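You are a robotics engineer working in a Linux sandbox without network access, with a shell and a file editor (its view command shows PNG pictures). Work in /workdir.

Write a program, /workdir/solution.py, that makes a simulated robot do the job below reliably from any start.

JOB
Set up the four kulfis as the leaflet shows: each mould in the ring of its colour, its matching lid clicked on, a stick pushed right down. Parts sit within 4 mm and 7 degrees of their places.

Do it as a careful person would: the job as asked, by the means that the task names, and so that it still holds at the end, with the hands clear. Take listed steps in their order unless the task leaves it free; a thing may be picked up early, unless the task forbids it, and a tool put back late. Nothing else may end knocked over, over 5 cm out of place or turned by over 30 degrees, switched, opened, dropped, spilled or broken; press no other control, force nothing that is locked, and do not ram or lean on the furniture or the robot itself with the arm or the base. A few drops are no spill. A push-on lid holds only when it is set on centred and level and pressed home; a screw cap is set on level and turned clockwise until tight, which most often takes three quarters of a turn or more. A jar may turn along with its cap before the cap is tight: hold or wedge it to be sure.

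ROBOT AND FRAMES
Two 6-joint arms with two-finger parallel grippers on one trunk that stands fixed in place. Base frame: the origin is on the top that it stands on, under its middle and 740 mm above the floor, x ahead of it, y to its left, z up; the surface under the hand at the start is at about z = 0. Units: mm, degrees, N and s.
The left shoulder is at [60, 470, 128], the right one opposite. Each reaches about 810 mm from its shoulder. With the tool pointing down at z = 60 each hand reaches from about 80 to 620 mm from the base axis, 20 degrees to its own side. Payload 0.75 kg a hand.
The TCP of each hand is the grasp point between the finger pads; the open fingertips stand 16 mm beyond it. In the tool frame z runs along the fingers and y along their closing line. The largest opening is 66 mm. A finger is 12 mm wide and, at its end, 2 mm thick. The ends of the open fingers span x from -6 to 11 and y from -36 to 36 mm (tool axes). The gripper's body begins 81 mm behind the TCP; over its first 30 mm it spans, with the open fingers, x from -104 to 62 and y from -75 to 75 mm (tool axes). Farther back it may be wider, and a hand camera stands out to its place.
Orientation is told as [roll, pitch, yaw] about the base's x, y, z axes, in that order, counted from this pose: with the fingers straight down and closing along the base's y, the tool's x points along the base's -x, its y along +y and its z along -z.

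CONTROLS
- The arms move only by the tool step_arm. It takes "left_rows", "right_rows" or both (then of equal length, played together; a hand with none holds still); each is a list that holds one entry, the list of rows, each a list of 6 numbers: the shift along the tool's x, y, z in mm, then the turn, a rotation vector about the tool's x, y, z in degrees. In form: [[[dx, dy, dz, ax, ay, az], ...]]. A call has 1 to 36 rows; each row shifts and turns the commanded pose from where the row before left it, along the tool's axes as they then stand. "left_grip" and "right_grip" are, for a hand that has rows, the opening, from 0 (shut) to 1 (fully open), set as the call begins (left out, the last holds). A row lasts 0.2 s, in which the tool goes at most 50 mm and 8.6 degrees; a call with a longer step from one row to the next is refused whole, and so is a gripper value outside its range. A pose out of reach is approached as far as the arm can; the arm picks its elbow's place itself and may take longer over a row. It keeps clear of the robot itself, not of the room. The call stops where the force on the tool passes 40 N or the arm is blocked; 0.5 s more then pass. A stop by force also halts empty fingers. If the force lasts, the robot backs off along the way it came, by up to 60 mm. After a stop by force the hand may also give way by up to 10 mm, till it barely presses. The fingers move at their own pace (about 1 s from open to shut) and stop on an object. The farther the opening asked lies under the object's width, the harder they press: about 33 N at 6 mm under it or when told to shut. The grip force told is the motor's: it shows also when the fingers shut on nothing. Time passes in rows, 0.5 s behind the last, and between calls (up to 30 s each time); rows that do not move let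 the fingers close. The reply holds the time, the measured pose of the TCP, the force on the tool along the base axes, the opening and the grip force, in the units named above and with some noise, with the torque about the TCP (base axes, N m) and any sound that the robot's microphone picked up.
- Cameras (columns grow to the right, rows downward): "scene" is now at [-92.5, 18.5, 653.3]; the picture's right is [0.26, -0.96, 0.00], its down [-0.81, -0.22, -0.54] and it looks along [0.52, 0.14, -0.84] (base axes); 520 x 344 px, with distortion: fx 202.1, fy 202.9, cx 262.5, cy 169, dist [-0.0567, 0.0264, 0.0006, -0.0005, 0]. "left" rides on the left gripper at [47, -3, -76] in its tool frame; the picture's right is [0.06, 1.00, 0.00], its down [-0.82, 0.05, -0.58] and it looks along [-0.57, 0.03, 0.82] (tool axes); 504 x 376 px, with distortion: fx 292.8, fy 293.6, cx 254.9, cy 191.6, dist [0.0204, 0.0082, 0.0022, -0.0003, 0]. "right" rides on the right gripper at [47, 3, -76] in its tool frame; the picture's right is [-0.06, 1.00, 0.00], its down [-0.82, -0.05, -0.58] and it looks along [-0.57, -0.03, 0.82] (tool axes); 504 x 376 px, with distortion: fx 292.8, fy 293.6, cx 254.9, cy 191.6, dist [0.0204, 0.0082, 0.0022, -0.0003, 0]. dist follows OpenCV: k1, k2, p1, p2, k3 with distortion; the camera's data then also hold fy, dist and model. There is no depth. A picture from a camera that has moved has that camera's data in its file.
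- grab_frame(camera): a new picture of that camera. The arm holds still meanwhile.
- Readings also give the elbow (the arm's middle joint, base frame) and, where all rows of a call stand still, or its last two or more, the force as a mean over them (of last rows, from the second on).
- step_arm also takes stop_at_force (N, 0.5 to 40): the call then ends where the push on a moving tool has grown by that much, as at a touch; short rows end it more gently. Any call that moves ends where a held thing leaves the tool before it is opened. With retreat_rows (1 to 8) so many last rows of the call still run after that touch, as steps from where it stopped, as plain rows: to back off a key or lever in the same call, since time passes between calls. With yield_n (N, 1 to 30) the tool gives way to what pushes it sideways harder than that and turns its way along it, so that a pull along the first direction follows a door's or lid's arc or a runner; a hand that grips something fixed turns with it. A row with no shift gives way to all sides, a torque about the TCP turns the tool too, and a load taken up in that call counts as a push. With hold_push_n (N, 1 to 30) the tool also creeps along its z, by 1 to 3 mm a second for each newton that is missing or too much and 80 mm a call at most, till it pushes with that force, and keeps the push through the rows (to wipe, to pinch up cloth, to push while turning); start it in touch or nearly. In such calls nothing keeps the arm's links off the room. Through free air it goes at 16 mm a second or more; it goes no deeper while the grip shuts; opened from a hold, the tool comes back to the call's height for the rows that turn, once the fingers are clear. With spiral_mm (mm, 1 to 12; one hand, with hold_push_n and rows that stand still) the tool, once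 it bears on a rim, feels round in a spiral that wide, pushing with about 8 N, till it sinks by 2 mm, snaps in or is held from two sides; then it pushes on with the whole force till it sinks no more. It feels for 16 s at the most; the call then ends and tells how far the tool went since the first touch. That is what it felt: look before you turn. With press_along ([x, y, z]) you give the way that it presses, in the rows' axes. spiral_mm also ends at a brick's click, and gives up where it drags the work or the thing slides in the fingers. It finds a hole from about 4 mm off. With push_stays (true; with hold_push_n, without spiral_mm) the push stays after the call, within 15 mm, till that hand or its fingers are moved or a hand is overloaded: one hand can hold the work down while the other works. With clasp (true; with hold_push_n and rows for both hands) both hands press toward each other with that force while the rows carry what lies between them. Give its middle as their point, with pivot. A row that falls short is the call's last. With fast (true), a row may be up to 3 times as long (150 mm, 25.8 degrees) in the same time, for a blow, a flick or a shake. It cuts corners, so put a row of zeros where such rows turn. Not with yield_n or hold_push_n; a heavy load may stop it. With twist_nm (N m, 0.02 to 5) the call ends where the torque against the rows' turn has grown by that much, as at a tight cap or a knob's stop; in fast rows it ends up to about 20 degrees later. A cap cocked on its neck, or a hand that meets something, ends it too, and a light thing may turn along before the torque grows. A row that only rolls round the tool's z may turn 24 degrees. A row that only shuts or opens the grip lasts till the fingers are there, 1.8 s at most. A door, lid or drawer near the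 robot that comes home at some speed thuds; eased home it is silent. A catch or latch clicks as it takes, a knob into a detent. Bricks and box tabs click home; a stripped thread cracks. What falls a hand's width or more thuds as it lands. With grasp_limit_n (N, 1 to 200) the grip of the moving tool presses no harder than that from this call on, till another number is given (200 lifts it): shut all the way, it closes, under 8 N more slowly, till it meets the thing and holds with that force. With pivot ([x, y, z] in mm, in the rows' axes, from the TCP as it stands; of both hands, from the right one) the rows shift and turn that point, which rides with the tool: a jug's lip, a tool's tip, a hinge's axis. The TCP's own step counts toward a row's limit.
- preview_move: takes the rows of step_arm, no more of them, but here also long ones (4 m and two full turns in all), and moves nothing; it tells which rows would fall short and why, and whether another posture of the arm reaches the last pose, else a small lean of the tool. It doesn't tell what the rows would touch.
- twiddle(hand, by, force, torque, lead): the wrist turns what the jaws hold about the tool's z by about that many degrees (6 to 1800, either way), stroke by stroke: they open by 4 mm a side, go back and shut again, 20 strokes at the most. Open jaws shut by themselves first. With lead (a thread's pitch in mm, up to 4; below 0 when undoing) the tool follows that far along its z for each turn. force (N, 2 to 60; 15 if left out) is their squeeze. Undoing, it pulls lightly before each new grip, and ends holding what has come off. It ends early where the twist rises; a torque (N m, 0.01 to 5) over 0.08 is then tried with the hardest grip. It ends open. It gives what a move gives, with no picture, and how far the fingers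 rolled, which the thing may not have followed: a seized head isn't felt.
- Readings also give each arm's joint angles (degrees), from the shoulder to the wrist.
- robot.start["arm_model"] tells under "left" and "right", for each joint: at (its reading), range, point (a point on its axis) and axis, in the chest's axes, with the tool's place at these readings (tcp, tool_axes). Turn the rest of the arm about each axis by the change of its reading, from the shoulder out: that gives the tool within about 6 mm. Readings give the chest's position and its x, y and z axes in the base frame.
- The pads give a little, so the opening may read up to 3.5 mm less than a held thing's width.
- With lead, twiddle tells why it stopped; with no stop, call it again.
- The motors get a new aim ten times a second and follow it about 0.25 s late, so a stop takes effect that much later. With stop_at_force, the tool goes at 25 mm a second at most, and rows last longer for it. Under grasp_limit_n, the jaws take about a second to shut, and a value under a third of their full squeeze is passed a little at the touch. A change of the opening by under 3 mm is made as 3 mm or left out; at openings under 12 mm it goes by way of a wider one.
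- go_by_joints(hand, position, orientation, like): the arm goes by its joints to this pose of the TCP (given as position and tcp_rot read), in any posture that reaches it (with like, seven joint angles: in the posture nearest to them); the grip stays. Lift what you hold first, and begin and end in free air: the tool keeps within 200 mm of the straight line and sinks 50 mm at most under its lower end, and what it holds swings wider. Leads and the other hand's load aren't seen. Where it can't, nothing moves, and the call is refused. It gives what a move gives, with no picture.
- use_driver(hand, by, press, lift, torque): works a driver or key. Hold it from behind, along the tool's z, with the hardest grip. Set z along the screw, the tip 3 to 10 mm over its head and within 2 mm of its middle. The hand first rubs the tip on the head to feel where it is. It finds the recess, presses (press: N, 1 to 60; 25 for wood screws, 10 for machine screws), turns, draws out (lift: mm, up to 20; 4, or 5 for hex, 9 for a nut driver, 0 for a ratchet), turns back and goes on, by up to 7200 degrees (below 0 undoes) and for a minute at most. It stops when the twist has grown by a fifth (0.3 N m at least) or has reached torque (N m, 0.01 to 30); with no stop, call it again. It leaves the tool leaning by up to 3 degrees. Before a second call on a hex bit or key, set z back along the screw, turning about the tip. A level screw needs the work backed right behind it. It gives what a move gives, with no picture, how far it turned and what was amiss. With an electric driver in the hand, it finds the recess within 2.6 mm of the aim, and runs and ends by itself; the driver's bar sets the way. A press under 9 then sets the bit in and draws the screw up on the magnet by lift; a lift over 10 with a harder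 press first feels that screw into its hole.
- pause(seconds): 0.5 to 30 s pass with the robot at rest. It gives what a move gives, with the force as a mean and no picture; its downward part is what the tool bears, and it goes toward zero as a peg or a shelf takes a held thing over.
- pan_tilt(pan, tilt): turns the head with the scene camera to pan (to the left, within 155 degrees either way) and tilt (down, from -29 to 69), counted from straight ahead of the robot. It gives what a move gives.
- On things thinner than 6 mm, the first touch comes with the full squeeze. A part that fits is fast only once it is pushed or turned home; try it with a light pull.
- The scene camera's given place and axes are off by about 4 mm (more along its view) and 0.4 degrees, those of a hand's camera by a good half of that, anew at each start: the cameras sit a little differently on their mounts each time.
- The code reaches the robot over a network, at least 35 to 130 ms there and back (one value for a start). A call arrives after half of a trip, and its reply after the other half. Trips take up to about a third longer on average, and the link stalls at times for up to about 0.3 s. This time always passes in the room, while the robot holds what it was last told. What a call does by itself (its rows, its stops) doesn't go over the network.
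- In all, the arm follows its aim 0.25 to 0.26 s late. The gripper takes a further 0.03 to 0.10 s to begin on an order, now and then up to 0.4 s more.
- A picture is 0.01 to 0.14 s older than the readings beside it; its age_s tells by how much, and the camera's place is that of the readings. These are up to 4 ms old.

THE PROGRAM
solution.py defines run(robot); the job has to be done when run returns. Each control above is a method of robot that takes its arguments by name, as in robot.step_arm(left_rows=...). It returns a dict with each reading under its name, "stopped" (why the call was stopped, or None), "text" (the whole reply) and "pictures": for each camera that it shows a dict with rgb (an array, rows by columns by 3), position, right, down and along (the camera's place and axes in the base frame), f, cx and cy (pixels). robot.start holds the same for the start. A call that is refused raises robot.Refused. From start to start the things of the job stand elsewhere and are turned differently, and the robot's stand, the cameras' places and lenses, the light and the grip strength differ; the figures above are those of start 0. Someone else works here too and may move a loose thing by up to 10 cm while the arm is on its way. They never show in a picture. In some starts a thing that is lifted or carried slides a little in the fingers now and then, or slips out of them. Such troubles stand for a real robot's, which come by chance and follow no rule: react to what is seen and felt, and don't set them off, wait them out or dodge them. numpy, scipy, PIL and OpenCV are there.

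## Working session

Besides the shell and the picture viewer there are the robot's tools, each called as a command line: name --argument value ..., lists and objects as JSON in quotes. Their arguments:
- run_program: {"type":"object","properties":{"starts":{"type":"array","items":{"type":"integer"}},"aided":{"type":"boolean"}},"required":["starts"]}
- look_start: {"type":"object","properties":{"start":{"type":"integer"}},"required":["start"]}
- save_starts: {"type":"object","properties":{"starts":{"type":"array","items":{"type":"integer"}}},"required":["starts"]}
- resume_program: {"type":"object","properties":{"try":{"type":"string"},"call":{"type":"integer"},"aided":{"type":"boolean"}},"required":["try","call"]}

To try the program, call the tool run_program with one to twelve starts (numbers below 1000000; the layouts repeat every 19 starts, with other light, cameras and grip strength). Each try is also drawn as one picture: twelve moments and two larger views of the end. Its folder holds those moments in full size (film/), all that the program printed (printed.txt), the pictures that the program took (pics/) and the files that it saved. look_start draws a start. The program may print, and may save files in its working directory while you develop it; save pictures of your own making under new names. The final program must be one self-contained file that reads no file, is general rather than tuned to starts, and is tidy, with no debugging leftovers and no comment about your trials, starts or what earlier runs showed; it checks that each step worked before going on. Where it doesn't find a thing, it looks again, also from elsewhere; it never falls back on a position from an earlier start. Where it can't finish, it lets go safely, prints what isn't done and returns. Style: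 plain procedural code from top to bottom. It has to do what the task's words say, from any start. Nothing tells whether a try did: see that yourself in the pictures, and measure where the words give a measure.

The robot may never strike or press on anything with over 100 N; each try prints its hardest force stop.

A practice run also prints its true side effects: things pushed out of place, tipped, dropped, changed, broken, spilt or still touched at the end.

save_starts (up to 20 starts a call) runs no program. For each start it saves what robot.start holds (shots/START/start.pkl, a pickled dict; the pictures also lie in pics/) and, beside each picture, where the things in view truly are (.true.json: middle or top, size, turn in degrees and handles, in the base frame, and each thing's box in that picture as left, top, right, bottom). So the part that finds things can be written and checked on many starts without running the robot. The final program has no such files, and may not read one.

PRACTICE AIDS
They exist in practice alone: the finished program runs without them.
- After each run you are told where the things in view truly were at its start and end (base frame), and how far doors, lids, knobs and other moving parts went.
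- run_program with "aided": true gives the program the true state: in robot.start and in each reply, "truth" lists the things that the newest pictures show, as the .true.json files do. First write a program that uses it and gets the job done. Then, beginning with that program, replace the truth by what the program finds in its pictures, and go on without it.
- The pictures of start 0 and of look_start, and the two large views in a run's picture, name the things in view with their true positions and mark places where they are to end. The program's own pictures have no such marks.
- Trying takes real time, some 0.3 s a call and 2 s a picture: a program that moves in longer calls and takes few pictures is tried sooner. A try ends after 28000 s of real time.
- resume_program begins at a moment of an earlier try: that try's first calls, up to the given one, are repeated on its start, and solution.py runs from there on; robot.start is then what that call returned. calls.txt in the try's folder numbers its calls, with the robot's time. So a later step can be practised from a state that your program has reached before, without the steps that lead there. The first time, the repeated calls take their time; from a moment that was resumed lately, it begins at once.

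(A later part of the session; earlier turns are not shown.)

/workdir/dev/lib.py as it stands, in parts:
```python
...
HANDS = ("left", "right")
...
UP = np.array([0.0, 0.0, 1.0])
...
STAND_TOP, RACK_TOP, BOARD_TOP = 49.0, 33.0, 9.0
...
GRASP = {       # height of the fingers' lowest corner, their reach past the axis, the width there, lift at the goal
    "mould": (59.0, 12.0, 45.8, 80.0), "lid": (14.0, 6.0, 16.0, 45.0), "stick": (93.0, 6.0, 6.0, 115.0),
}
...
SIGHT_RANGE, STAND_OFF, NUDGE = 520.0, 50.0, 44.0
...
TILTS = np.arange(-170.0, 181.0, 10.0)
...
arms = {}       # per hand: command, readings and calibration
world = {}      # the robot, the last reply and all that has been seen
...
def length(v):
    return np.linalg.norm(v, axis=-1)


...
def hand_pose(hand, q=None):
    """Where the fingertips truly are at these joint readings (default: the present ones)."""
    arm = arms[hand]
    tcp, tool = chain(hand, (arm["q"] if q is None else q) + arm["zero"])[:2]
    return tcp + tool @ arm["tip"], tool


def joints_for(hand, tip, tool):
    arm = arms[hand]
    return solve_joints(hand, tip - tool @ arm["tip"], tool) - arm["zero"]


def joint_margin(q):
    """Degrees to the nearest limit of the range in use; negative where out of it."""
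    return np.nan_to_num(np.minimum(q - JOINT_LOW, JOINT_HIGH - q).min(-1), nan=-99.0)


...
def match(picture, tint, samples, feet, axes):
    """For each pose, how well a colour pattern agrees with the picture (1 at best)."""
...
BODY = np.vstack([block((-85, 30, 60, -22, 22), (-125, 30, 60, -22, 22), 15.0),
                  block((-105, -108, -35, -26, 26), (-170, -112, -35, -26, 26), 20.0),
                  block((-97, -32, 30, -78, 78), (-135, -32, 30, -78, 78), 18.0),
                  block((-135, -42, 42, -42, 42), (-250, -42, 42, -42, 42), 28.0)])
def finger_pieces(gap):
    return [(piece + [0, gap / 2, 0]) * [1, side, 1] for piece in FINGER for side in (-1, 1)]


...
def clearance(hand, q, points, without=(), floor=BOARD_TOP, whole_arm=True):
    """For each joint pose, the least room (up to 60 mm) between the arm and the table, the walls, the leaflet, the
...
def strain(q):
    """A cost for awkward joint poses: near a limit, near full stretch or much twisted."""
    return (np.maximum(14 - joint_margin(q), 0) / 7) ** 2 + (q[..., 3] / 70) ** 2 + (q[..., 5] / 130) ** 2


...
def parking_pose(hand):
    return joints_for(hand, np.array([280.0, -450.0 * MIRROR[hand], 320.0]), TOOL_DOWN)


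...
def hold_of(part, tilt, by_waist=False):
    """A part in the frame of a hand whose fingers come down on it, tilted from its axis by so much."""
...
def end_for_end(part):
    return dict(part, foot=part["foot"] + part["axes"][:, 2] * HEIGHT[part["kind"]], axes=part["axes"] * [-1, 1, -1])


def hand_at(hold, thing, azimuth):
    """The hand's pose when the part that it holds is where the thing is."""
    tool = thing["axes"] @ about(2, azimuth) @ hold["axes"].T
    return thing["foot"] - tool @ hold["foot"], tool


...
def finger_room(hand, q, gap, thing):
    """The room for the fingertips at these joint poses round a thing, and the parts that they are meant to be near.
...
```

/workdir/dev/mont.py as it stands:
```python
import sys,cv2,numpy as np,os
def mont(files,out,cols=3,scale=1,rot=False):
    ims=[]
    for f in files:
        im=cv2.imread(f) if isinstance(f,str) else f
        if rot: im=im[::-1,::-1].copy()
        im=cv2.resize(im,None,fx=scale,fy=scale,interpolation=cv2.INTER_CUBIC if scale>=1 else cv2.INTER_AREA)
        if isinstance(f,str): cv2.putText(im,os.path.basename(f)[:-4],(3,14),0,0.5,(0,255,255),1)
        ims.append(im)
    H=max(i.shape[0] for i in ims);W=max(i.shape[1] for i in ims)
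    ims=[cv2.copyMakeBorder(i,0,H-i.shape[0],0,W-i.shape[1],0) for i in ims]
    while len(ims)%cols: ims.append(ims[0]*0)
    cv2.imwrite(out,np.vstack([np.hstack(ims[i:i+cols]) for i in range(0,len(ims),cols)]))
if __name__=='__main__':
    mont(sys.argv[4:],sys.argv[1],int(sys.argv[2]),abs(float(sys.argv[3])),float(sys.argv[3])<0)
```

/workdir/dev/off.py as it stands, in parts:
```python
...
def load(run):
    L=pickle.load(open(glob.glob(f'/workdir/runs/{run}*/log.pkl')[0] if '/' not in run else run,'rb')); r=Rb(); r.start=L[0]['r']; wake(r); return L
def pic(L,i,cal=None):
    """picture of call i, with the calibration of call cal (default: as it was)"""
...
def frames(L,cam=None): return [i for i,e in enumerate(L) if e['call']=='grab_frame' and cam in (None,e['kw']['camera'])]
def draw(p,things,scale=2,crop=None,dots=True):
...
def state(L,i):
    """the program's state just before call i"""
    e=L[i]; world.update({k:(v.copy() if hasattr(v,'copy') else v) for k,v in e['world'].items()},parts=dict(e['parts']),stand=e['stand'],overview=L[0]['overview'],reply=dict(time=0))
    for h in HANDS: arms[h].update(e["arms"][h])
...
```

```bash
cd /workdir; for s in 53 59; do echo "## $s"; grep -E "nudge|dragged|route.*inf|heights" runs/030_start$s/log.txt | cut -c1-230 | tail -22; done; echo '## 54'; grep -E "nudge|dragged|route.*inf" runs/030_start54/log.txt | cut -c1-200 | head -40
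```

```text
## 53
#452 t799 route ('stick', 0) [491.21 -59.21   4.08] tilt 86 inf left 170  seat None
#453 t806 nudge ('stick', 0) None
#491 t889   heights [(array([ 404.88, -135.02,   14.25]), array([326.98, -50.43,  13.75]), np.float64(0.95), 242), (array([ 404.76, -134.88,   14.22]), array([326.83, -50.32,  13.84]), np.float64(0.96), 242)]
#559 t996   heights [(array([ 523.39, -174.14,   -5.14]), array([ 434.35, -136.13,   56.92]), np.float64(0.32), 246), (array([ 519.29, -181.31,    2.6 ]), array([461.16, -82.08,   2.41]), np.float64(0.95), 241)]
#565 t1005   heights [(array([461.83, -82.09,   1.06]), array([ 519.83, -181.39,    1.58]), np.float64(0.95), 248), (array([461.82, -82.09,   1.07]), array([ 519.83, -181.39,    1.57]), np.float64(0.95), 248)]
#651 t1168   heights [(array([492.55, -59.33,   1.46]), array([429.67,  36.18,  13.68]), np.float64(0.83), 215), (array([492.53, -59.32,   1.41]), array([429.69,  36.22,  13.61]), np.float64(0.8), 215)]
#651 t1168 route ('stick', 0) [492.55 -59.33   1.46] tilt 84 inf left 170  seat None
#653 t1177 nudge ('stick', 0) ('right', array([450.82,   4.9 ,  13.  ]), array([ 0.13,  0.22, -0.97]), array([ 0.5 , -0.87,  0.  ]))
#663 t1198   dragged [ 24.75 -35.63  -4.48] F [ 5.   5.8 -1. ]
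#671 t1214   heights [(array([496.85, -55.92,  -3.65]), array([407.76, -21.75,  60.54]), np.float64(0.32), 240), (array([493.03, -60.06,   2.17]), array([432.86,  37.62,  10.08]), np.float64(0.73), 212)]
#671 t1214 route ('stick', 0) [493.03 -60.06   2.17] tilt 86 inf left 170  seat None
#672 t1218 nudge ('stick', 0) ('right', array([464.93,  -1.45,  10.7 ]), array([ 0.22,  0.13, -0.97]), array([-1.,  0.,  0.]))
#682 t1241   dragged [-38.72   3.04  -6.24] F [ 4.3  4.9 -1.2]
#690 t1257   heights [(array([489.79, -43.78,   3.46]), array([402.52,  31.11,   2.53]), np.float64(0.88), 209), (array([452.15, -67.19,  62.2 ]), array([412.34,  23.11,   3.17]), np.float64(0.28), 239)]
#690 t1257 route ('stick', 0) [402.52  31.11   2.53] tilt 90 inf left 170  seat None
#691 t1264 nudge ('stick', 0) None
#697 t1276   heights [(array([413.57,  23.71,   1.61]), array([500.84, -51.18,   1.07]), np.float64(0.79), 204), (array([413.57,  23.7 ,   1.61]), array([500.85, -51.18,   1.06]), np.float64(0.79), 204)]
#697 t1276 route ('stick', 0) [500.84 -51.18   1.07] tilt 90 inf left 170  seat None
#698 t1283 nudge ('stick', 0) None
#704 t1299   heights [(array([501.35, -51.84,   1.34]), array([413.59,  22.48,   1.67]), np.float64(0.89), 249), (array([501.33, -51.83,   1.34]), array([413.59,  22.5 ,   1.63]), np.float64(0.89), 249)]
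#704 t1299 route ('stick', 0) [501.35 -51.84   1.34] tilt 90 inf left 170  seat None
#705 t1304 nudge ('stick', 0) None
## 59
#740 t1378 route ('stick', 1) [457.73  -5.03   2.34] tilt 90 inf left 170  seat None
#741 t1384 nudge ('stick', 1) ('right', array([432.94, -60.81,   5.45]), array([ 0.,  0., -1.]), array([-0.5 , -0.87,  0.  ]))
#750 t1400   dragged [-21.79 -35.04   0.88] F [4.  5.2 1.5]
#756 t1416   heights [(array([448.93, -26.75,   1.8 ]), array([ 397.26, -129.49,    2.96]), np.float64(0.78), 152), (array([460.54, -16.45,  -4.17]), array([ 396.76, -110.79,   11.85]), np.float64(0.92), 142)]
#756 t1416 route ('stick', 1) [460.54 -16.45  -4.17] tilt 82 inf left 170  seat None
#757 t1422 nudge ('stick', 1) ('right', array([426.27, -66.12,  10.02]), array([ 0.,  0., -1.]), array([-0.5 , -0.87,  0.  ]))
#766 t1440   dragged [-21.93 -36.04  -3.44] F [4.3 3.6 1.1]
#772 t1456   heights [(array([447.53, -29.84,   3.2 ]), array([ 391.32, -130.16,    4.06]), np.float64(0.77), 161), (array([444.57, -34.83,   3.47]), array([ 388.77, -135.38,    3.61]), np.float64(0.72), 165)]
#798 t1499   heights [(array([ 597.28, -187.28,    3.35]), array([ 489.58, -146.96,    3.12]), np.float64(0.95), 244), (array([ 597.28, -187.29,    3.36]), array([ 489.59, -146.96,    3.13]), np.float64(0.94), 244)]
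#804 t1508   heights [(array([ 489.64, -146.65,    2.89]), array([ 597.91, -185.37,    1.01]), np.float64(0.6), 249), (array([ 489.64, -146.65,    2.9 ]), array([ 597.92, -185.36,    1.  ]), np.float64(0.59), 249)]
#804 t1508 route ('stick', 0) [ 597.91 -185.37    1.01] tilt 89 inf left 170  seat None
#805 t1513 nudge ('stick', 0) None
#811 t1527   heights [(array([456.98, -12.21,   1.6 ]), array([ 401.15, -112.73,    3.47]), np.float64(0.84), 244), (array([456.93, -12.3 ,   1.55]), array([ 401.06, -112.8 ,    3.43]), np.float64(0.85), 244)]
#863 t1612   heights [(array([ 597.03, -187.25,    3.22]), array([ 489.33, -146.93,    3.37]), np.float64(0.71), 251), (array([ 596.94, -187.31,    3.44]), array([ 489.26, -146.94,    3.51]), np.float64(0.71), 251)]
#863 t1612 route ('stick', 0) [ 596.94 -187.31    3.44] tilt 90 inf left 170  seat None
#864 t1617 nudge ('stick', 0) None
#870 t1631   heights [(array([ 596.77, -187.4 ,    3.6 ]), array([ 489.24, -146.63,    3.12]), np.float64(0.93), 244), (array([ 596.77, -187.39,    3.6 ]), array([ 489.24, -146.63,    3.1 ]), np.float64(0.93), 244)]
#870 t1631 route ('stick', 0) [ 489.24 -146.63    3.12] tilt 90 inf left 170  seat None
#871 t1636 nudge ('stick', 0) None
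#877 t1650   heights [(array([ 489.01, -146.52,    2.97]), array([ 596.48, -187.41,    4.33]), np.float64(0.92), 250), (array([ 489.02, -146.52,    3.04]), array([ 596.49, -187.4 ,    4.3 ]), np.float64(0.92), 250)]
#877 t1650 route ('stick', 0) [ 489.01 -146.52    2.97] tilt 89 inf left 170  seat None
#878 t1656 nudge ('stick', 0) None
## 54
#108 t213 route ('mould', 'yellow') [390.39 187.98  16.29] tilt 85 inf left 170  seat None
#109 t217 nudge ('mould', 'yellow') ('left', array([442.01, 177.14,  45.38]), array([ 0.,  0., -1.]), array([-0.5 ,  0.87,  0.  ]))
#121 t241   dragged [-18.51  34.49   3.11] F [ 3.8 -2.8  0.3]
#125 t246 route ('mould', 'yellow') [390.61 187.24  13.89] tilt 84 inf left 170  seat None
#126 t250 nudge ('mould', 'yellow') ('left', array([442.18, 176.79,  43.95]), array([ 0.,  0., -1.]), array([-0.5 ,  0.87,  0.  ]))
#138 t277   dragged [-16.86  33.74   4.96] F [ 2.5 -3.6 -0.8]
#142 t284 route ('mould', 'yellow') [389.83 187.16  14.45] tilt 84 inf left 170  seat None
#143 t290 nudge ('mould', 'yellow') ('left', array([441.45, 176.8 ,  44.13]), array([ 0.13, -0.22, -0.97]), array([-0.5 ,  0.87,  0.  ]))
#155 t314   dragged [-16.92  34.24   4.52] F [ 4.1 -2.4 -1.3]
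#159 t320 route ('mould', 'yellow') [390.63 186.82  14.77] tilt 84 inf left 170  seat None
#160 t325 nudge ('mould', 'yellow') ('left', array([442.25, 176.4 ,  44.29]), array([-0.  , -0.26, -0.97]), array([-0.5 ,  0.87,  0.  ]))
#172 t349   dragged [-17.51  32.1    5.24] F [ 3.1 -1.8 -0.5]
#176 t355 route ('mould', 'yellow') [391.68 186.29  13.93] tilt 83 inf left 170  seat None
#177 t359 nudge ('mould', 'yellow') ('left', array([443.28, 176.44,  44.26]), array([-0.13, -0.22, -0.97]), array([-0.5 ,  0.87,  0.  ]))
#189 t385   dragged [-14.67  33.62   4.78] F [ 3.6 -2.7 -0.8]
#252 t494 route ('mould', 'yellow') [391.29 186.28  13.91] tilt 83 inf left 170  seat None
#253 t498 nudge ('mould', 'yellow') ('left', array([442.89, 176.46,  44.15]), array([-0.13, -0.22, -0.97]), array([-0.5 ,  0.87,  0.  ]))
#263 t515   dragged [-22.13  33.21  -4.96] F [ 2.9 -1.6 -0.7]
#267 t521 route ('mould', 'yellow') [389.5  187.24  14.88] tilt 84 inf left 170  seat None
#268 t526 nudge ('mould', 'yellow') ('left', array([441.13, 176.85,  44.31]), array([ 0.13, -0.22, -0.97]), array([-0.5 ,  0.87,  0.  ]))
#278 t545   dragged [-20.96  32.83  -4.52] F [ 3.5 -2.8  0.1]
#282 t552 route ('mould', 'yellow') [390.49 187.95  15.92] tilt 85 inf left 170  seat None
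#283 t558 nudge ('mould', 'yellow') ('left', array([442.17, 177.21,  44.38]), array([ 0.25, -0.43, -0.87]), array([-0.5 ,  0.87,  0.  ]))
#294 t575   dragged [-17.54  32.57  -6.03] F [ 2.6 -1.8  0.1]
#435 t815 route ('mould', 'green') [392.83 183.91  15.56] tilt 84 inf left 170  seat None
#436 t820 nudge ('mould', 'green') ('left', array([444.55, 175.37,  45.15]), array([ 0.25, -0.43, -0.87]), array([-0.5 ,  0.87,  0.  ]))
#446 t838   dragged [-21.84  32.87  -4.36] F [ 2.9 -2.4 -1.4]
#450 t845 route ('mould', 'green') [394.93 184.28  13.89] tilt 83 inf left 170  seat None
#451 t851 nudge ('mould', 'green') ('left', array([446.58, 175.53,  44.24]), array([-0.13, -0.22, -0.97]), array([-0.5 ,  0.87,  0.  ]))
#460 t868   dragged [-18.54  38.58  -2.59] F [ 4.  -1.8 -1.1]
#464 t874 route ('mould', 'green') [394.41 184.    14.32] tilt 82 inf left 170  seat None
#465 t881 nudge ('mould', 'green') ('left', array([445.98, 176.94,  45.83]), array([ 0.,  0., -1.]), array([-0.5 ,  0.87,  0.  ]))
#476 t899   dragged [-17.57  36.86  -4.38] F [ 2.7 -3.6  0. ]
#480 t905 route ('mould', 'green') [391.32 194.09  16.89] tilt 85 inf left 170  seat None
#481 t910 nudge ('mould', 'green') ('left', array([446.09, 190.26,  45.09]), array([ 0.  ,  0.26, -0.97]), array([-0.87,  0.5 ,  0.  ]))
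#492 t929   dragged [-32.03  19.47  -1.83] F [ 3.4 -2.4 -0.6]
#496 t936 route ('mould', 'green') [394.22 193.13  12.74] tilt 83 inf left 170  seat None
#497 t942 nudge ('mould', 'green') ('left', array([448.77, 190.18,  43.59]), array([ 0.  ,  0.5 , -0.87]), array([-0.87,  0.5 ,  0.  ]))
#508 t961   dragged [-30.13  22.42   2.37] F [ 3.5 -2.9  0.1]
#512 t969 route ('mould', 'green') [393.45 192.11  14.06] tilt 82 inf left 170  seat None
```

```bash
cd /workdir; cat > dev/tmp_a.py <<'E'
from off import *
import lib
ims=[]
for run,i in (('53',650),('54',100),('54',470),('55',330),('59',860),('59',700)):
    L=load(f'runs/030_start{run}/log.pkl')
    i=[j for j in frames(L) if j>=i][0]
    if run=='55':
        i=max([j for j in frames(L) if 272<j<584 and any(t['name']=='chocolate mould' for t in L[j]['r'].get('truth',[]))], key=lambda j: L[j]['r']['left_position'][1])
    state(L,i); p=pic(L,i)
    ims.append(draw(p,[],1))
mont(ims,'v/a.png',3,1)
E
./py dev/tmp_a.py
```

```text
Traceback (most recent call last):
  File "/workdir/dev/tmp_a.py", line 8, in <module>
    i=max([j for j in frames(L) if 272<j<584 and any(t['name']=='chocolate mould' for t in L[j]['r'].get('truth',[]))], key=lambda j: L[j]['r']['left_position'][1])
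  File "/workdir/dev/tmp_a.py", line 8, in <lambda>
    i=max([j for j in frames(L) if 272<j<584 and any(t['name']=='chocolate mould' for t in L[j]['r'].get('truth',[]))], key=lambda j: L[j]['r']['left_position'][1])
                                                                                                                                      ~~~~~~~~~^^^^^^^^^^^^^^^^^
KeyError: 'left_position'
```

View /workdir/v/a.png

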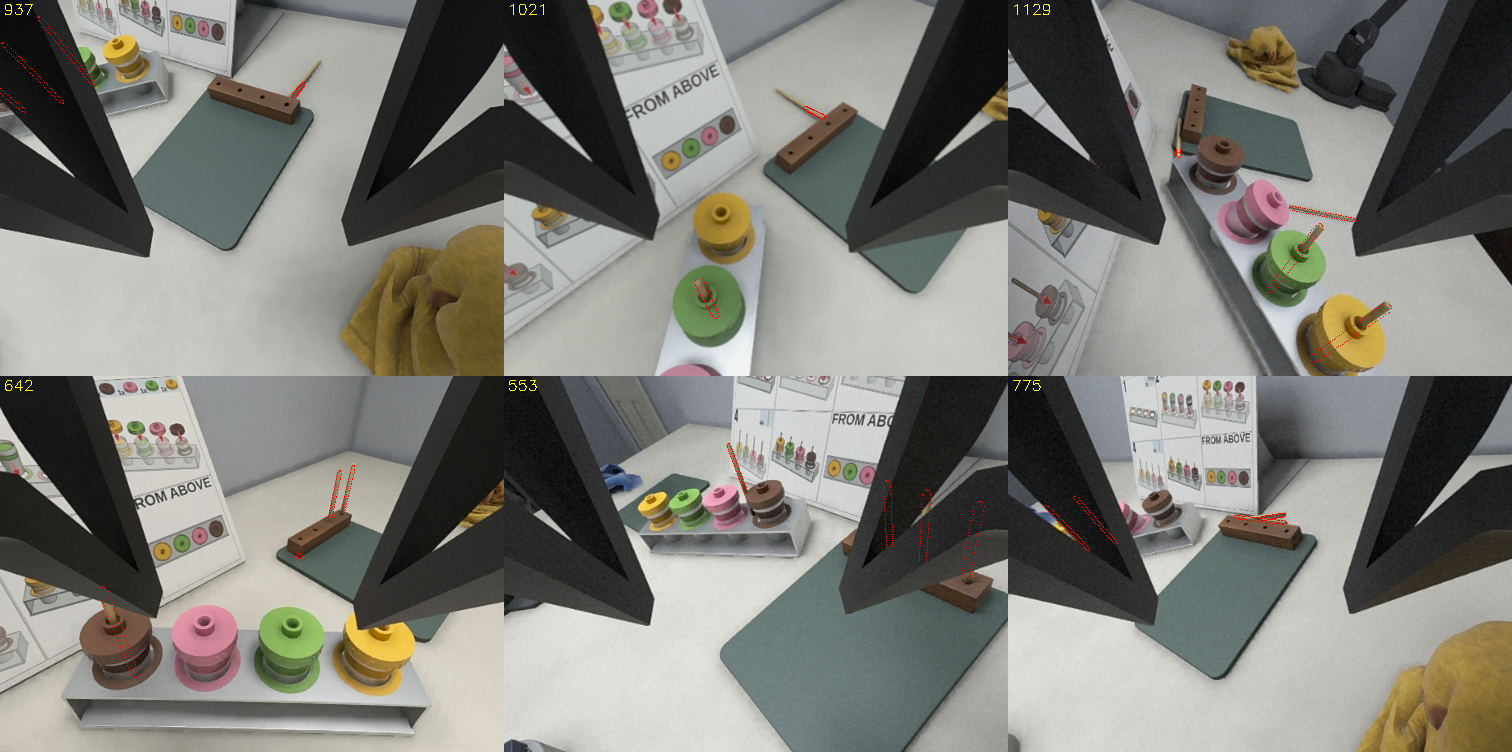

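```bash
cd /workdir; sed -i "s/L\[j\]\['r'\]\['left_position'\]\[1\]/L[j]['arms']['left']['q'][0]*-1/" dev/tmp_a.py; sed -i "s/and any(t\['name'\]=='chocolate mould' for t in L\[j\]\['r'\].get('truth',\[\]))/and L[j]['kw']['camera']=='left'/" dev/tmp_a.py; ./py dev/tmp_a.py
```

```text
(no output)
```

View /workdir/v/a.png

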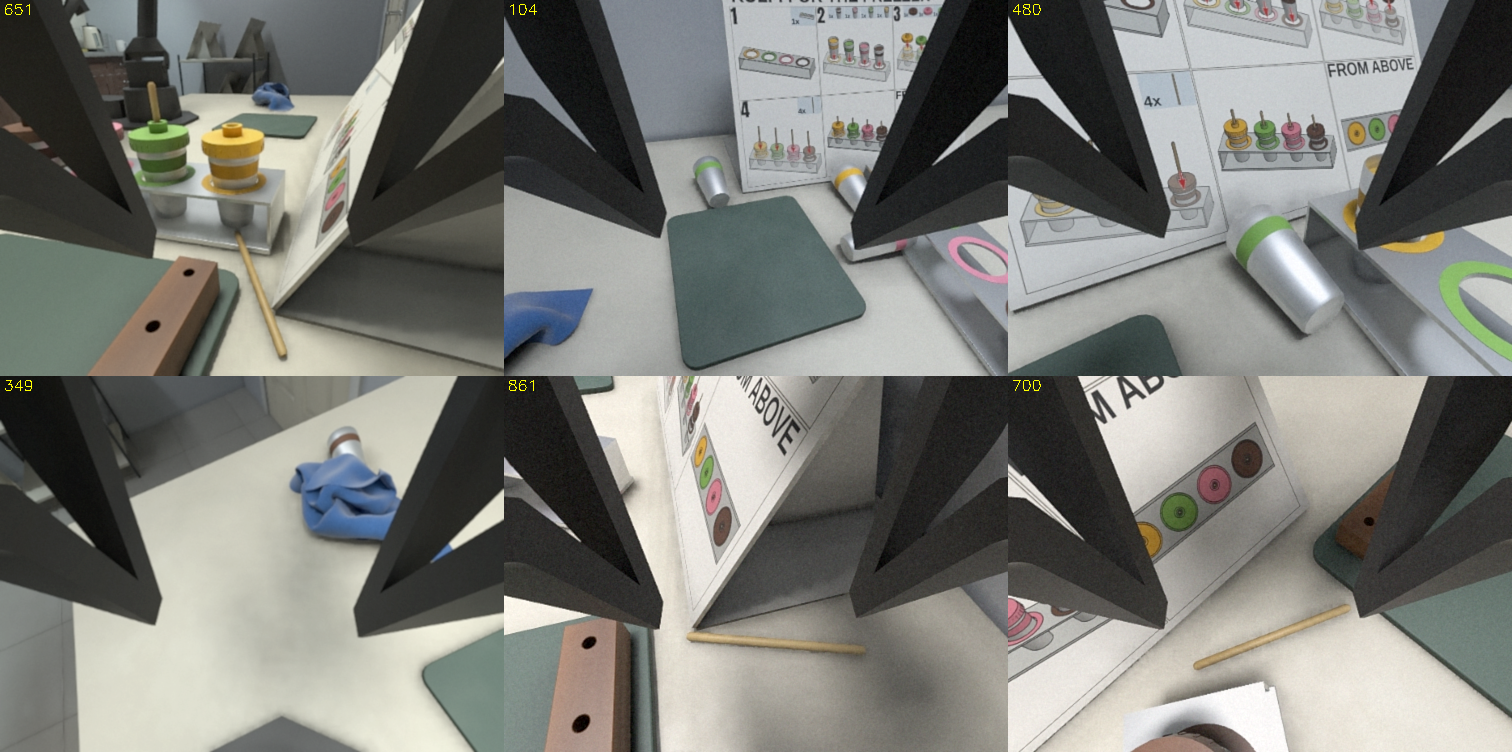

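```bash
cd /workdir; cat dev/off.py | head -50; cat dev/cases.py | head -40; cat dev/why.py
```

```text
import sys; sys.path.insert(0,'/workdir/dev')
from lib import *; import lib
from mont import mont
import glob
class Rb: pass
def load(run):
    L=pickle.load(open(glob.glob(f'/workdir/runs/{run}*/log.pkl')[0] if '/' not in run else run,'rb')); r=Rb(); r.start=L[0]['r']; wake(r); return L
def pic(L,i,cal=None):
    """picture of call i, with the calibration of call cal (default: as it was)"""
    e=L[i]; c=e['kw']['camera']
    for h in HANDS:
        arms[h].update(e['arms'][h])
        if cal is not None: arms[h].update({k:L[cal]['arms'][h][k] for k in ('zero','mount','tip')})
    world['parts']=dict(e['parts']); world['stand']=e['stand']
    if not world['white'].get(c):
        world['white'][c]=[white_of(x['r']['pictures'][c]['rgb'].astype(np.float32)) for x in L[1:] if 'pictures' in x['r'] and x['call']=='grab_frame' and x['kw']['camera']==c][:8]
    p=develop(c,e['r']['pictures'][c]); p['truth']=true_parts(e['r'].get('truth',[])); p['i']=i; return p
def frames(L,cam=None): return [i for i,e in enumerate(L) if e['call']=='grab_frame' and cam in (None,e['kw']['camera'])]
def draw(p,things,scale=2,crop=None,dots=True):
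    im=cv2.resize(np.clip((p['rgb']/255)**0.8*255,0,255).astype(np.uint8)[...,::-1],None,fx=scale,fy=scale,interpolation=cv2.INTER_CUBIC)
    for t in things if dots else ():
        for tint,e in edges_of(t,p):
            for u,k in zip(project(p,e[:,:3]),e[:,9]):
                if abs(u).max()<2000: cv2.circle(im,tuple(np.round((u+0.5)*scale-0.5).astype(int)),1 if scale>1.4 else 0,(0,0,255) if k else (255,80,0),-1)
    if crop:
        u=(project(p,things[0]['foot']+things[0]['axes'][:,2]*HEIGHT[things[0]['kind']]/2)*scale).astype(int); h=int(crop*scale)
        u=np.clip(u,0,[im.shape[1],im.shape[0]])
        im=cv2.copyMakeBorder(im,h,h,h,h,0)[u[1]:u[1]+2*h,u[0]:u[0]+2*h]
    im=im[::-1,::-1].copy(); cv2.putText(im,str(p.get('i','')),(3,14),0,0.5,(0,255,255),1); return im
def tilt(t): return angle(t['axes'][:,2],UP)
def state(L,i):
    """the program's state just before call i"""
    e=L[i]; world.update({k:(v.copy() if hasattr(v,'copy') else v) for k,v in e['world'].items()},parts=dict(e['parts']),stand=e['stand'],overview=L[0]['overview'],reply=dict(time=0))
    for h in HANDS: arms[h].update(e["arms"][h])
lib.note=print
from off import *
CASES=[('015_start0',679,('stick',0)),('015_start0',753,('stick',3)),('015_start1',482,('stick',2)),('015_start1',507,('stick',3)),('015_start12',1006,('stick',3)),
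('015_start15',359,('lid','green')),('015_start15',515,('stick',0)),('015_start17',236,('mould','yellow')),('015_start18',142,('mould','green')),('015_start18',369,('stick',3)),
('015_start3',260,('mould','pink')),('015_start3',408,('stick',3)),('015_start6',1031,('stick',3))]
_L={}
def case(run,i):
    if run not in _L: _L[run]=load('/workdir/runs/%s/log.pkl'%run)
    L=_L[run]; r=Rb(); r.start=L[0]['r']; wake(r)
    state(L,min(i+1,len(L)-1)); return L
from cases import *
def why(hand,part,by_waist=False):
    out=[]
    for tilt in TILTS:
        hold=hold_of(part,tilt,by_waist); az=np.arange(-180,180,7.5); gap=hold['width']+9
        tip,tool=hand_at(hold,part,az)
        above=(tip[:,2]+(tool[:,2]@BODY.T).min(1))>BOARD_TOP+6
        q=np.stack([joints_for(hand,tip+s,tool) for s in (0,-tool[...,2]*STAND_OFF,UP*40.)],1)
        lean=np.abs(tool[:,2,1])*lies_flat(part)
        for i in np.flatnonzero(above&(lean<0.4)&(joint_margin(q).min(1)>0)):
            tight,own=finger_room(hand,q[i,:2],gap,part)
            wide=clearance(hand,q[i],np.vstack([BODY,*finger_pieces(gap)[2:]]),own).min()
            out.append((min(tight-2.5,wide-6),tilt,az[i],round(np.degrees(np.arcsin(lean[i]))),round(tight,1),round(wide,1),round(joint_margin(q[i]).min()),round(strain(q[i]).max(),1)))
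    out.sort(reverse=True); return len(out),[tuple(float(np.round(x,1)) for x in o) for o in out[:3]]
if __name__=='__main__':
  for run,i,name in [CASES[k] for k in (1,3,5,6,7,8,10)]:
    L=case(run,i); part=L[i+1]['parts'].get(name) or L[i]['parts'].get(name)
    world['parts'][name]=part
    for h in HANDS: arms[h]['q']=parking_pose(h); arms[h]['failed']=[]
    print(run,i,name,part['foot'],end_for_end(part)['foot'],'stand dist',distance_to(world['stand'],np.array([part['foot'],end_for_end(part)['foot']])),'leaflet',world['leaflet']['foot'])
    for h in HANDS:
        for lab,p,w in (('top',part,False),('end',end_for_end(part),False),('waist',part,True)):
            if lab=='end' and name[0]!='stick' or w and name[0]=='lid': continue
            r=why(h,p,w)
            if r[0]: print('   ',h,lab,*r)
```

```bash
cd /workdir; cat > dev/corner.py <<'E'
from off import *
import re
def corner_cases(runs):
    out=[]
    for d in sorted(sum((glob.glob(f'/workdir/runs/{r}_start*') for r in runs),[])):
        seen=[]
        for l in open(d+'/log.txt'):
            m=re.match(r"#(\d+) t\d+ route (\(.*?\)) \[(.*?)\] tilt (\d+) inf",l)
            if m:
                f=np.array(m[3].split(),float); name=eval(m[2])
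                if all(n!=name or 12<length(f-g)<100 or length(f-g)>130 for n,g in seen): out.append((d,int(m[1]),name))
                seen.append((name,f))
    return out
_L={}
def enter(d,i,name):
    if d not in _L: _L.clear(); _L[d]=load(d+'/log.pkl')
    L=_L[d]; state(L,min(i+1,len(L)-1)); world.setdefault('rack',None)
    for h in HANDS: arms[h].update(q=parking_pose(h),failed=[],planned=[],held=None)
    return world['parts'][name]
def slack(hand,part,height,width,aside,most=0.45):
    out=[]
    for tilt in TILTS:
        hold=hold_of(part,tilt); depth=GRASP[part['kind']][1]
        hold.update(width=width,foot=-UP*depth-hold['axes'][:,2]*height+[0,aside,0])
        az=np.arange(-180,180,7.5); gap=width+9
        tip,tool=hand_at(hold,part,az)
        above=(tip[:,2]+(tool[:,2]@BODY.T).min(1))>BOARD_TOP+6
        q=np.stack([joints_for(hand,tip+s,tool) for s in (0,-tool[...,2]*STAND_OFF,UP*40.)],1)
        lean=np.abs(tool[:,2,1])
        for i in np.flatnonzero(above&(lean<most)&(joint_margin(q).min(1)>2)):
            tight,own=finger_room(hand,q[i,:2],gap,part)
            if tight<-6: continue
            wide=clearance(hand,q[i],np.vstack([BODY,*finger_pieces(gap)[2:]]),own).min()
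            out.append((min(tight-1,wide-5),hand[0],height,aside,tilt,round(np.degrees(np.arcsin(lean[i]))),round(tight,1),round(wide,1),round(strain(q[i]).max(),1)))
    return out
if __name__=='__main__':
  for d,i,name in corner_cases(['030']):
    part=enter(d,i,name); o=[]
    V=[(h,6,0) for h in (8,25,41,57,74,90,107)] if name[0]=='stick' else [(h,w,a) for h,w in ((8,34),(22,38),(45,42),(68,45.8)) for a in (0,-7,7)]
    for h in HANDS:
        for v in V: o+=slack(h,part,*v)
    o.sort(reverse=True); f=lambda t:' '.join(str(x if isinstance(x,str) else round(float(x),1)) for x in t)
    print(d[-11:],i,name,part['foot'].round(),end_for_end(part)['foot'].round(),len([x for x in o if x[0]>0]))
    for lim in (16,27): print('     lean<%d:'%lim,' | '.join(f(x) for x in [x for x in o if x[5]<lim][:3]))
E
time ./py dev/corner.py
```

```text
030_start53 452 ('stick', 0) [491. -59.   4.] [429.  37.  11.] 1
     lean<16: 1.2 r 74.0 0.0 90.0 8.0 2.2 7.7 1.8 | -0.1 r 8.0 0.0 130.0 8.0 7.8 4.9 1.6 | -2.0 r 74.0 0.0 90.0 15.0 -1.0 3.9 0.3
     lean<27: 1.2 r 74.0 0.0 90.0 8.0 2.2 7.7 1.8 | -0.1 r 8.0 0.0 130.0 8.0 7.8 4.9 1.6 | -2.0 r 74.0 0.0 90.0 15.0 -1.0 3.9 0.3
030_start54 108 ('mould', 'yellow') [390. 188.  16.] [470. 181.  24.] 0
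     lean<16: -6.2 l 68.0 -7.0 -80.0 15.0 -5.2 -1.1 1.2 | -6.5 l 68.0 -7.0 -80.0 8.0 -5.5 1.5 1.2 | -6.6 l 68.0 -7.0 -80.0 7.0 -5.6 -1.4 1.4
     lean<27: -4.9 l 8.0 -7.0 80.0 22.0 -3.9 1.2 0.2 | -5.2 l 8.0 -7.0 90.0 22.0 -4.2 18.7 0.2 | -6.1 l 8.0 -7.0 100.0 22.0 -5.1 16.6 1.1
030_start54 435 ('mould', 'green') [393. 184.  16.] [472. 181.  24.] 0
     lean<16: -4.7 l 68.0 -7.0 -90.0 15.0 -3.7 5.6 1.6 | -5.1 l 68.0 0.0 -90.0 15.0 -4.1 6.8 1.7 | -5.2 l 68.0 7.0 -90.0 15.0 -4.2 7.9 1.9
     lean<27: -4.7 l 68.0 -7.0 -90.0 15.0 -3.7 5.6 1.6 | -5.1 l 68.0 0.0 -90.0 15.0 -4.1 6.8 1.7 | -5.2 l 68.0 7.0 -90.0 15.0 -4.2 7.9 1.9
030_start56 212 ('mould', 'yellow') [350. 163.  16.] [429. 172.  24.] 0
     lean<16: 
     lean<27: 
030_start58 671 ('stick', 2) [495.  42.   3.] [530. -68.   3.] 1
     lean<16: -0.7 l 57.0 0.0 110.0 8.0 1.7 4.3 1.9 | -3.4 r 8.0 0.0 -70.0 15.0 7.2 1.6 2.6 | -4.3 r 90.0 0.0 -50.0 0.0 3.9 0.7 3.1
     lean<27: 4.6 r 8.0 0.0 -80.0 23.0 7.0 9.6 1.5 | -0.3 r 8.0 0.0 80.0 23.0 7.0 4.7 1.7 | -0.7 l 57.0 0.0 110.0 8.0 1.7 4.3 1.9
030_start59 572 ('stick', 2) [394. -64.   2.] [479.  13.   6.] 60
     lean<16: 9.2 r 8.0 0.0 100.0 0.0 10.2 22.2 0.0 | 9.0 r 25.0 0.0 110.0 0.0 10.0 15.4 0.0 | 8.5 r 25.0 0.0 120.0 0.0 9.5 21.8 1.3
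     lean<27: 9.2 r 8.0 0.0 100.0 0.0 10.2 22.2 0.0 | 9.0 r 25.0 0.0 110.0 0.0 10.0 15.4 0.0 | 8.5 r 25.0 0.0 120.0 0.0 9.5 21.8 1.3
030_start59 709 ('stick', 1) [465.   7.   2.] [418. -98.   3.] 102
     lean<16: 10.4 r 90.0 0.0 90.0 0.0 11.4 19.5 1.9 | 9.6 r 107.0 0.0 100.0 0.0 10.6 21.1 2.1 | 9.6 r 90.0 0.0 80.0 0.0 10.6 20.2 1.5
     lean<27: 10.4 r 90.0 0.0 90.0 0.0 11.4 19.5 1.9 | 9.6 r 107.0 0.0 100.0 0.0 10.6 21.1 2.1 | 9.6 r 90.0 0.0 80.0 0.0 10.6 20.2 1.5
030_start59 723 ('stick', 1) [454. -16.   3.] [ 407. -120.    3.] 122
     lean<16: 10.1 r 74.0 0.0 90.0 0.0 11.1 23.7 1.8 | 9.2 r 74.0 0.0 100.0 0.0 10.2 15.1 2.1 | 9.2 r 57.0 0.0 80.0 0.0 10.2 19.8 1.5
     lean<27: 10.1 r 74.0 0.0 90.0 0.0 11.1 23.7 1.8 | 9.2 r 74.0 0.0 100.0 0.0 10.2 15.1 2.1 | 9.2 r 57.0 0.0 80.0 0.0 10.2 19.8 1.5
030_start59 804 ('stick', 0) [ 598. -185.    1.] [ 490. -147.    3.] 0
     lean<16: -4.8 r 107.0 0.0 -50.0 15.0 -3.8 0.3 0.8 | -5.2 r 107.0 0.0 70.0 8.0 -4.2 9.9 0.8 | -5.2 r 107.0 0.0 -70.0 8.0 -4.2 5.7 0.3
     lean<27: -4.8 r 107.0 0.0 -50.0 15.0 -3.8 0.3 0.8 | -5.2 r 107.0 0.0 70.0 8.0 -4.2 9.9 0.8 | -5.2 r 107.0 0.0 -70.0 8.0 -4.2 5.7 0.3
real	0m25.724s
user	0m25.372s
sys	0m0.444s
```

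```bash
cd /workdir; cat > dev/tmp_a.py <<'E'
from off import *
L=load('runs/030_start54/log.pkl')
for rng,nm in ((range(108,127),'mango mould'),(range(253,268),'mango mould'),(range(436,451),'pistachio mould')):
  for i in rng:
    state(L,i+1); t=[t for t in L[i]['r'].get('truth',[]) if t['name']==nm]
    print(i,L[i]['call'],hand_pose('left')[0].round(1),arms['left']['force'],arms['left']['gap'],t and (t[0]['centre'],t[0]['yaw'],t[0]['tilt']))
print(world['leaflet'],world['stand']['foot'])
E
./py dev/tmp_a.py
```

```text
108 grab_frame [397.9 218.2 105.8] [-0.51  0.52  0.95] 66.0 ([427.0, 185.0, 20.0], 63.0, 84)
109 step_arm [277.1 447.8 325.1] [ 0.8 -0.5 -1.8] 66.0 ([427.0, 185.0, 20.0], 63.0, 84)
110 step_arm [275.2 448.6 326.4] [-0.56 -0.42 -1.78] 0.0 ([427.0, 185.0, 20.0], 63.0, 84)
111 step_arm [441.4 175.4 106.5] [ 0.  -0.1  0.6] 0.0 ([427.0, 185.0, 20.0], 63.0, 84)
112 step_arm [442.2 173.8  66.4] [-0.6  0.4  1.5] 0.0 ([427.0, 185.0, 20.0], 63.0, 84)
113 step_arm [443.3 173.7  64. ] [ 0.1 -0.2  1. ] 0.0 ([427.0, 185.0, 20.0], 63.0, 84)
114 step_arm [443.6 174.   61. ] [-0.3  0.3  1.1] 0.0 ([427.0, 185.0, 20.0], 63.0, 84)
115 step_arm [443.  174.6  57.7] [1.3 0.  1.4] 0.0 ([427.0, 185.0, 20.0], 63.0, 84)
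116 step_arm [443.5 174.9  54.7] [ 0.5 -0.2  1.4] 0.0 ([427.0, 185.0, 20.0], 63.0, 84)
117 step_arm [443.3 175.1  52.3] [-0.3  0.3  1.6] 0.0 ([427.0, 185.0, 20.0], 63.0, 84)
118 step_arm [443.7 175.   48.8] [ 0.1 -0.8  0.9] 0.0 ([427.0, 185.0, 20.0], 63.0, 84)
119 step_arm [444.  174.8  45.6] [-0.5 -1.3  1.4] 0.0 ([427.0, 185.0, 20.0], 63.0, 84)
120 step_arm [443.7 175.3  42.6] [-0.3 -1.6  0.6] 0.0 ([426.0, 184.0, 19.0], 65.0, 84)
121 step_arm [423.5 211.6  48.5] [ 3.8 -2.8  0.3] 0.0 ([426.0, 184.0, 19.0], 65.0, 84)
122 step_arm [424.5 211.5 107.8] [ 0.5 -0.1 -2.4] 0.0 ([426.0, 184.0, 19.0], 65.0, 84)
123 step_arm [378.3 224.8 103.8] [ 1.31 -0.62  0.39] 0.0 ([426.0, 184.0, 19.0], 65.0, 84)
124 step_arm [378.1 226.6 103. ] [-0.17  0.55  0.15] 65.7 ([426.0, 184.0, 19.0], 65.0, 84)
125 grab_frame [378.1 226.6 103. ] [-0.17  0.55  0.15] 65.7 ([426.0, 184.0, 19.0], 65.0, 84)
126 step_arm [276.8 449.7 323.3] [ 0.1 -0.3 -1.8] 65.7 ([426.0, 184.0, 19.0], 65.0, 84)
253 step_arm [280.8 446.6 319.4] [-0.2 -0.8 -1.6] 66.0 ([426.0, 184.0, 19.0], 65.0, 84)
254 step_arm [280.1 448.7 320.9] [ 0.28 -0.28 -1.08] 0.0 ([426.0, 184.0, 19.0], 65.0, 84)
255 step_arm [442.7 174.   97.2] [ 0.8 -0.8  1.7] 0.0 ([426.0, 184.0, 19.0], 65.0, 84)
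256 step_arm [442.2 174.2  56.8] [-0.4  0.5  0.9] 0.0 ([426.0, 184.0, 19.0], 65.0, 84)
257 step_arm [441.8 174.4  53.1] [-0.5  0.   1.9] 0.0 ([426.0, 184.0, 19.0], 65.0, 84)
258 step_arm [442.2 174.5  50.6] [-0.1 -0.8  0.6] 0.0 ([426.0, 184.0, 19.0], 65.0, 84)
259 step_arm [442.4 174.6  48.1] [-0.2 -0.2  2.8] 0.0 ([426.0, 184.0, 19.0], 65.0, 84)
260 step_arm [442.3 175.   44.5] [ 0.6 -0.1  0.6] 0.0 ([426.0, 184.0, 19.0], 65.0, 84)
261 step_arm [443.  174.8  42. ] [-0.4  0.3  1.9] 0.0 ([426.0, 184.0, 19.0], 65.0, 84)
262 step_arm [443.  174.3  41.8] [0.1 0.3 9.9] 0.0 ([426.0, 184.0, 19.0], 66.0, 84)
263 step_arm [420.8 209.7  39.2] [ 2.9 -1.6 -0.7] 0.0 ([426.0, 185.0, 19.0], 65.0, 84)
264 step_arm [420.8 209.4  91.2] [-0.3  0.7 -1.9] 0.0 ([426.0, 185.0, 19.0], 65.0, 84)
265 step_arm [395.  249.8  95.6] [ 1.15 -0.27  0.35] 0.0 ([426.0, 185.0, 19.0], 65.0, 84)
266 step_arm [394.4 249.9  95.3] [-0.46  0.53  0.23] 66.0 ([426.0, 185.0, 19.0], 65.0, 84)
267 grab_frame [394.4 249.9  95.3] [-0.46  0.53  0.23] 66.0 ([426.0, 185.0, 19.0], 65.0, 84)
436 step_arm [279.  456.6 318. ] [ 0.3  0.4 -1.9] 66.0 ([429.0, 183.0, 20.0], 87.0, 84)
437 step_arm [278.4 457.8 318.9] [-0.38 -0.21 -1.66] 0.0 ([429.0, 183.0, 20.0], 87.0, 84)
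438 step_arm [444.5 176.8  96.3] [ 0.8 -1.1  1.4] 0.0 ([429.0, 183.0, 20.0], 87.0, 84)
439 step_arm [445.3 175.9  57. ] [ 0.  -0.4  1.3] 0.0 ([429.0, 183.0, 20.0], 87.0, 84)
440 step_arm [445.1 175.3  54.7] [ 0.6 -0.5  1.5] 0.0 ([429.0, 183.0, 20.0], 87.0, 84)
441 step_arm [444.2 175.5  51.5] [ 0.6 -0.4  2. ] 0.0 ([429.0, 183.0, 20.0], 87.0, 84)
442 step_arm [444.1 175.1  47.8] [-0.4  0.3  1.1] 0.0 ([429.0, 183.0, 20.0], 87.0, 84)
443 step_arm [444.4 175.1  45.2] [0.  1.  2.2] 0.0 ([429.0, 184.0, 19.0], 86.0, 84)
444 step_arm [444.9 174.6  44.3] [-1.3  0.   3.8] 0.0 ([429.0, 183.0, 19.0], 87.0, 84)
445 step_arm [445.8 173.3  44.2] [-2.8  0.6  7.3] 0.0 ([431.0, 182.0, 19.0], 86.0, 84)
446 step_arm [422.7 208.2  40.8] [ 2.9 -2.4 -1.4] 0.0 ([430.0, 183.0, 19.0], 86.0, 84)
447 step_arm [422.5 208.5  91.9] [ 0.5 -0.2 -2.1] 0.0 ([430.0, 183.0, 19.0], 86.0, 84)
448 step_arm [383.2 230.1  99.5] [ 0.3  -0.06  1.2 ] 0.0 ([430.0, 183.0, 19.0], 86.0, 84)
449 step_arm [381.9 229.3  98.3] [ 0.1  -0.4   1.14] 66.0 ([430.0, 183.0, 19.0], 86.0, 84)
450 grab_frame [381.9 229.3  98.3] [ 0.1  -0.4   1.14] 66.0 ([430.0, 183.0, 19.0], 86.0, 84)
{'foot': array([476.04, 131.47,   0.  ]), 'half': 222.0} [299.21 142.75   0.  ]
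```

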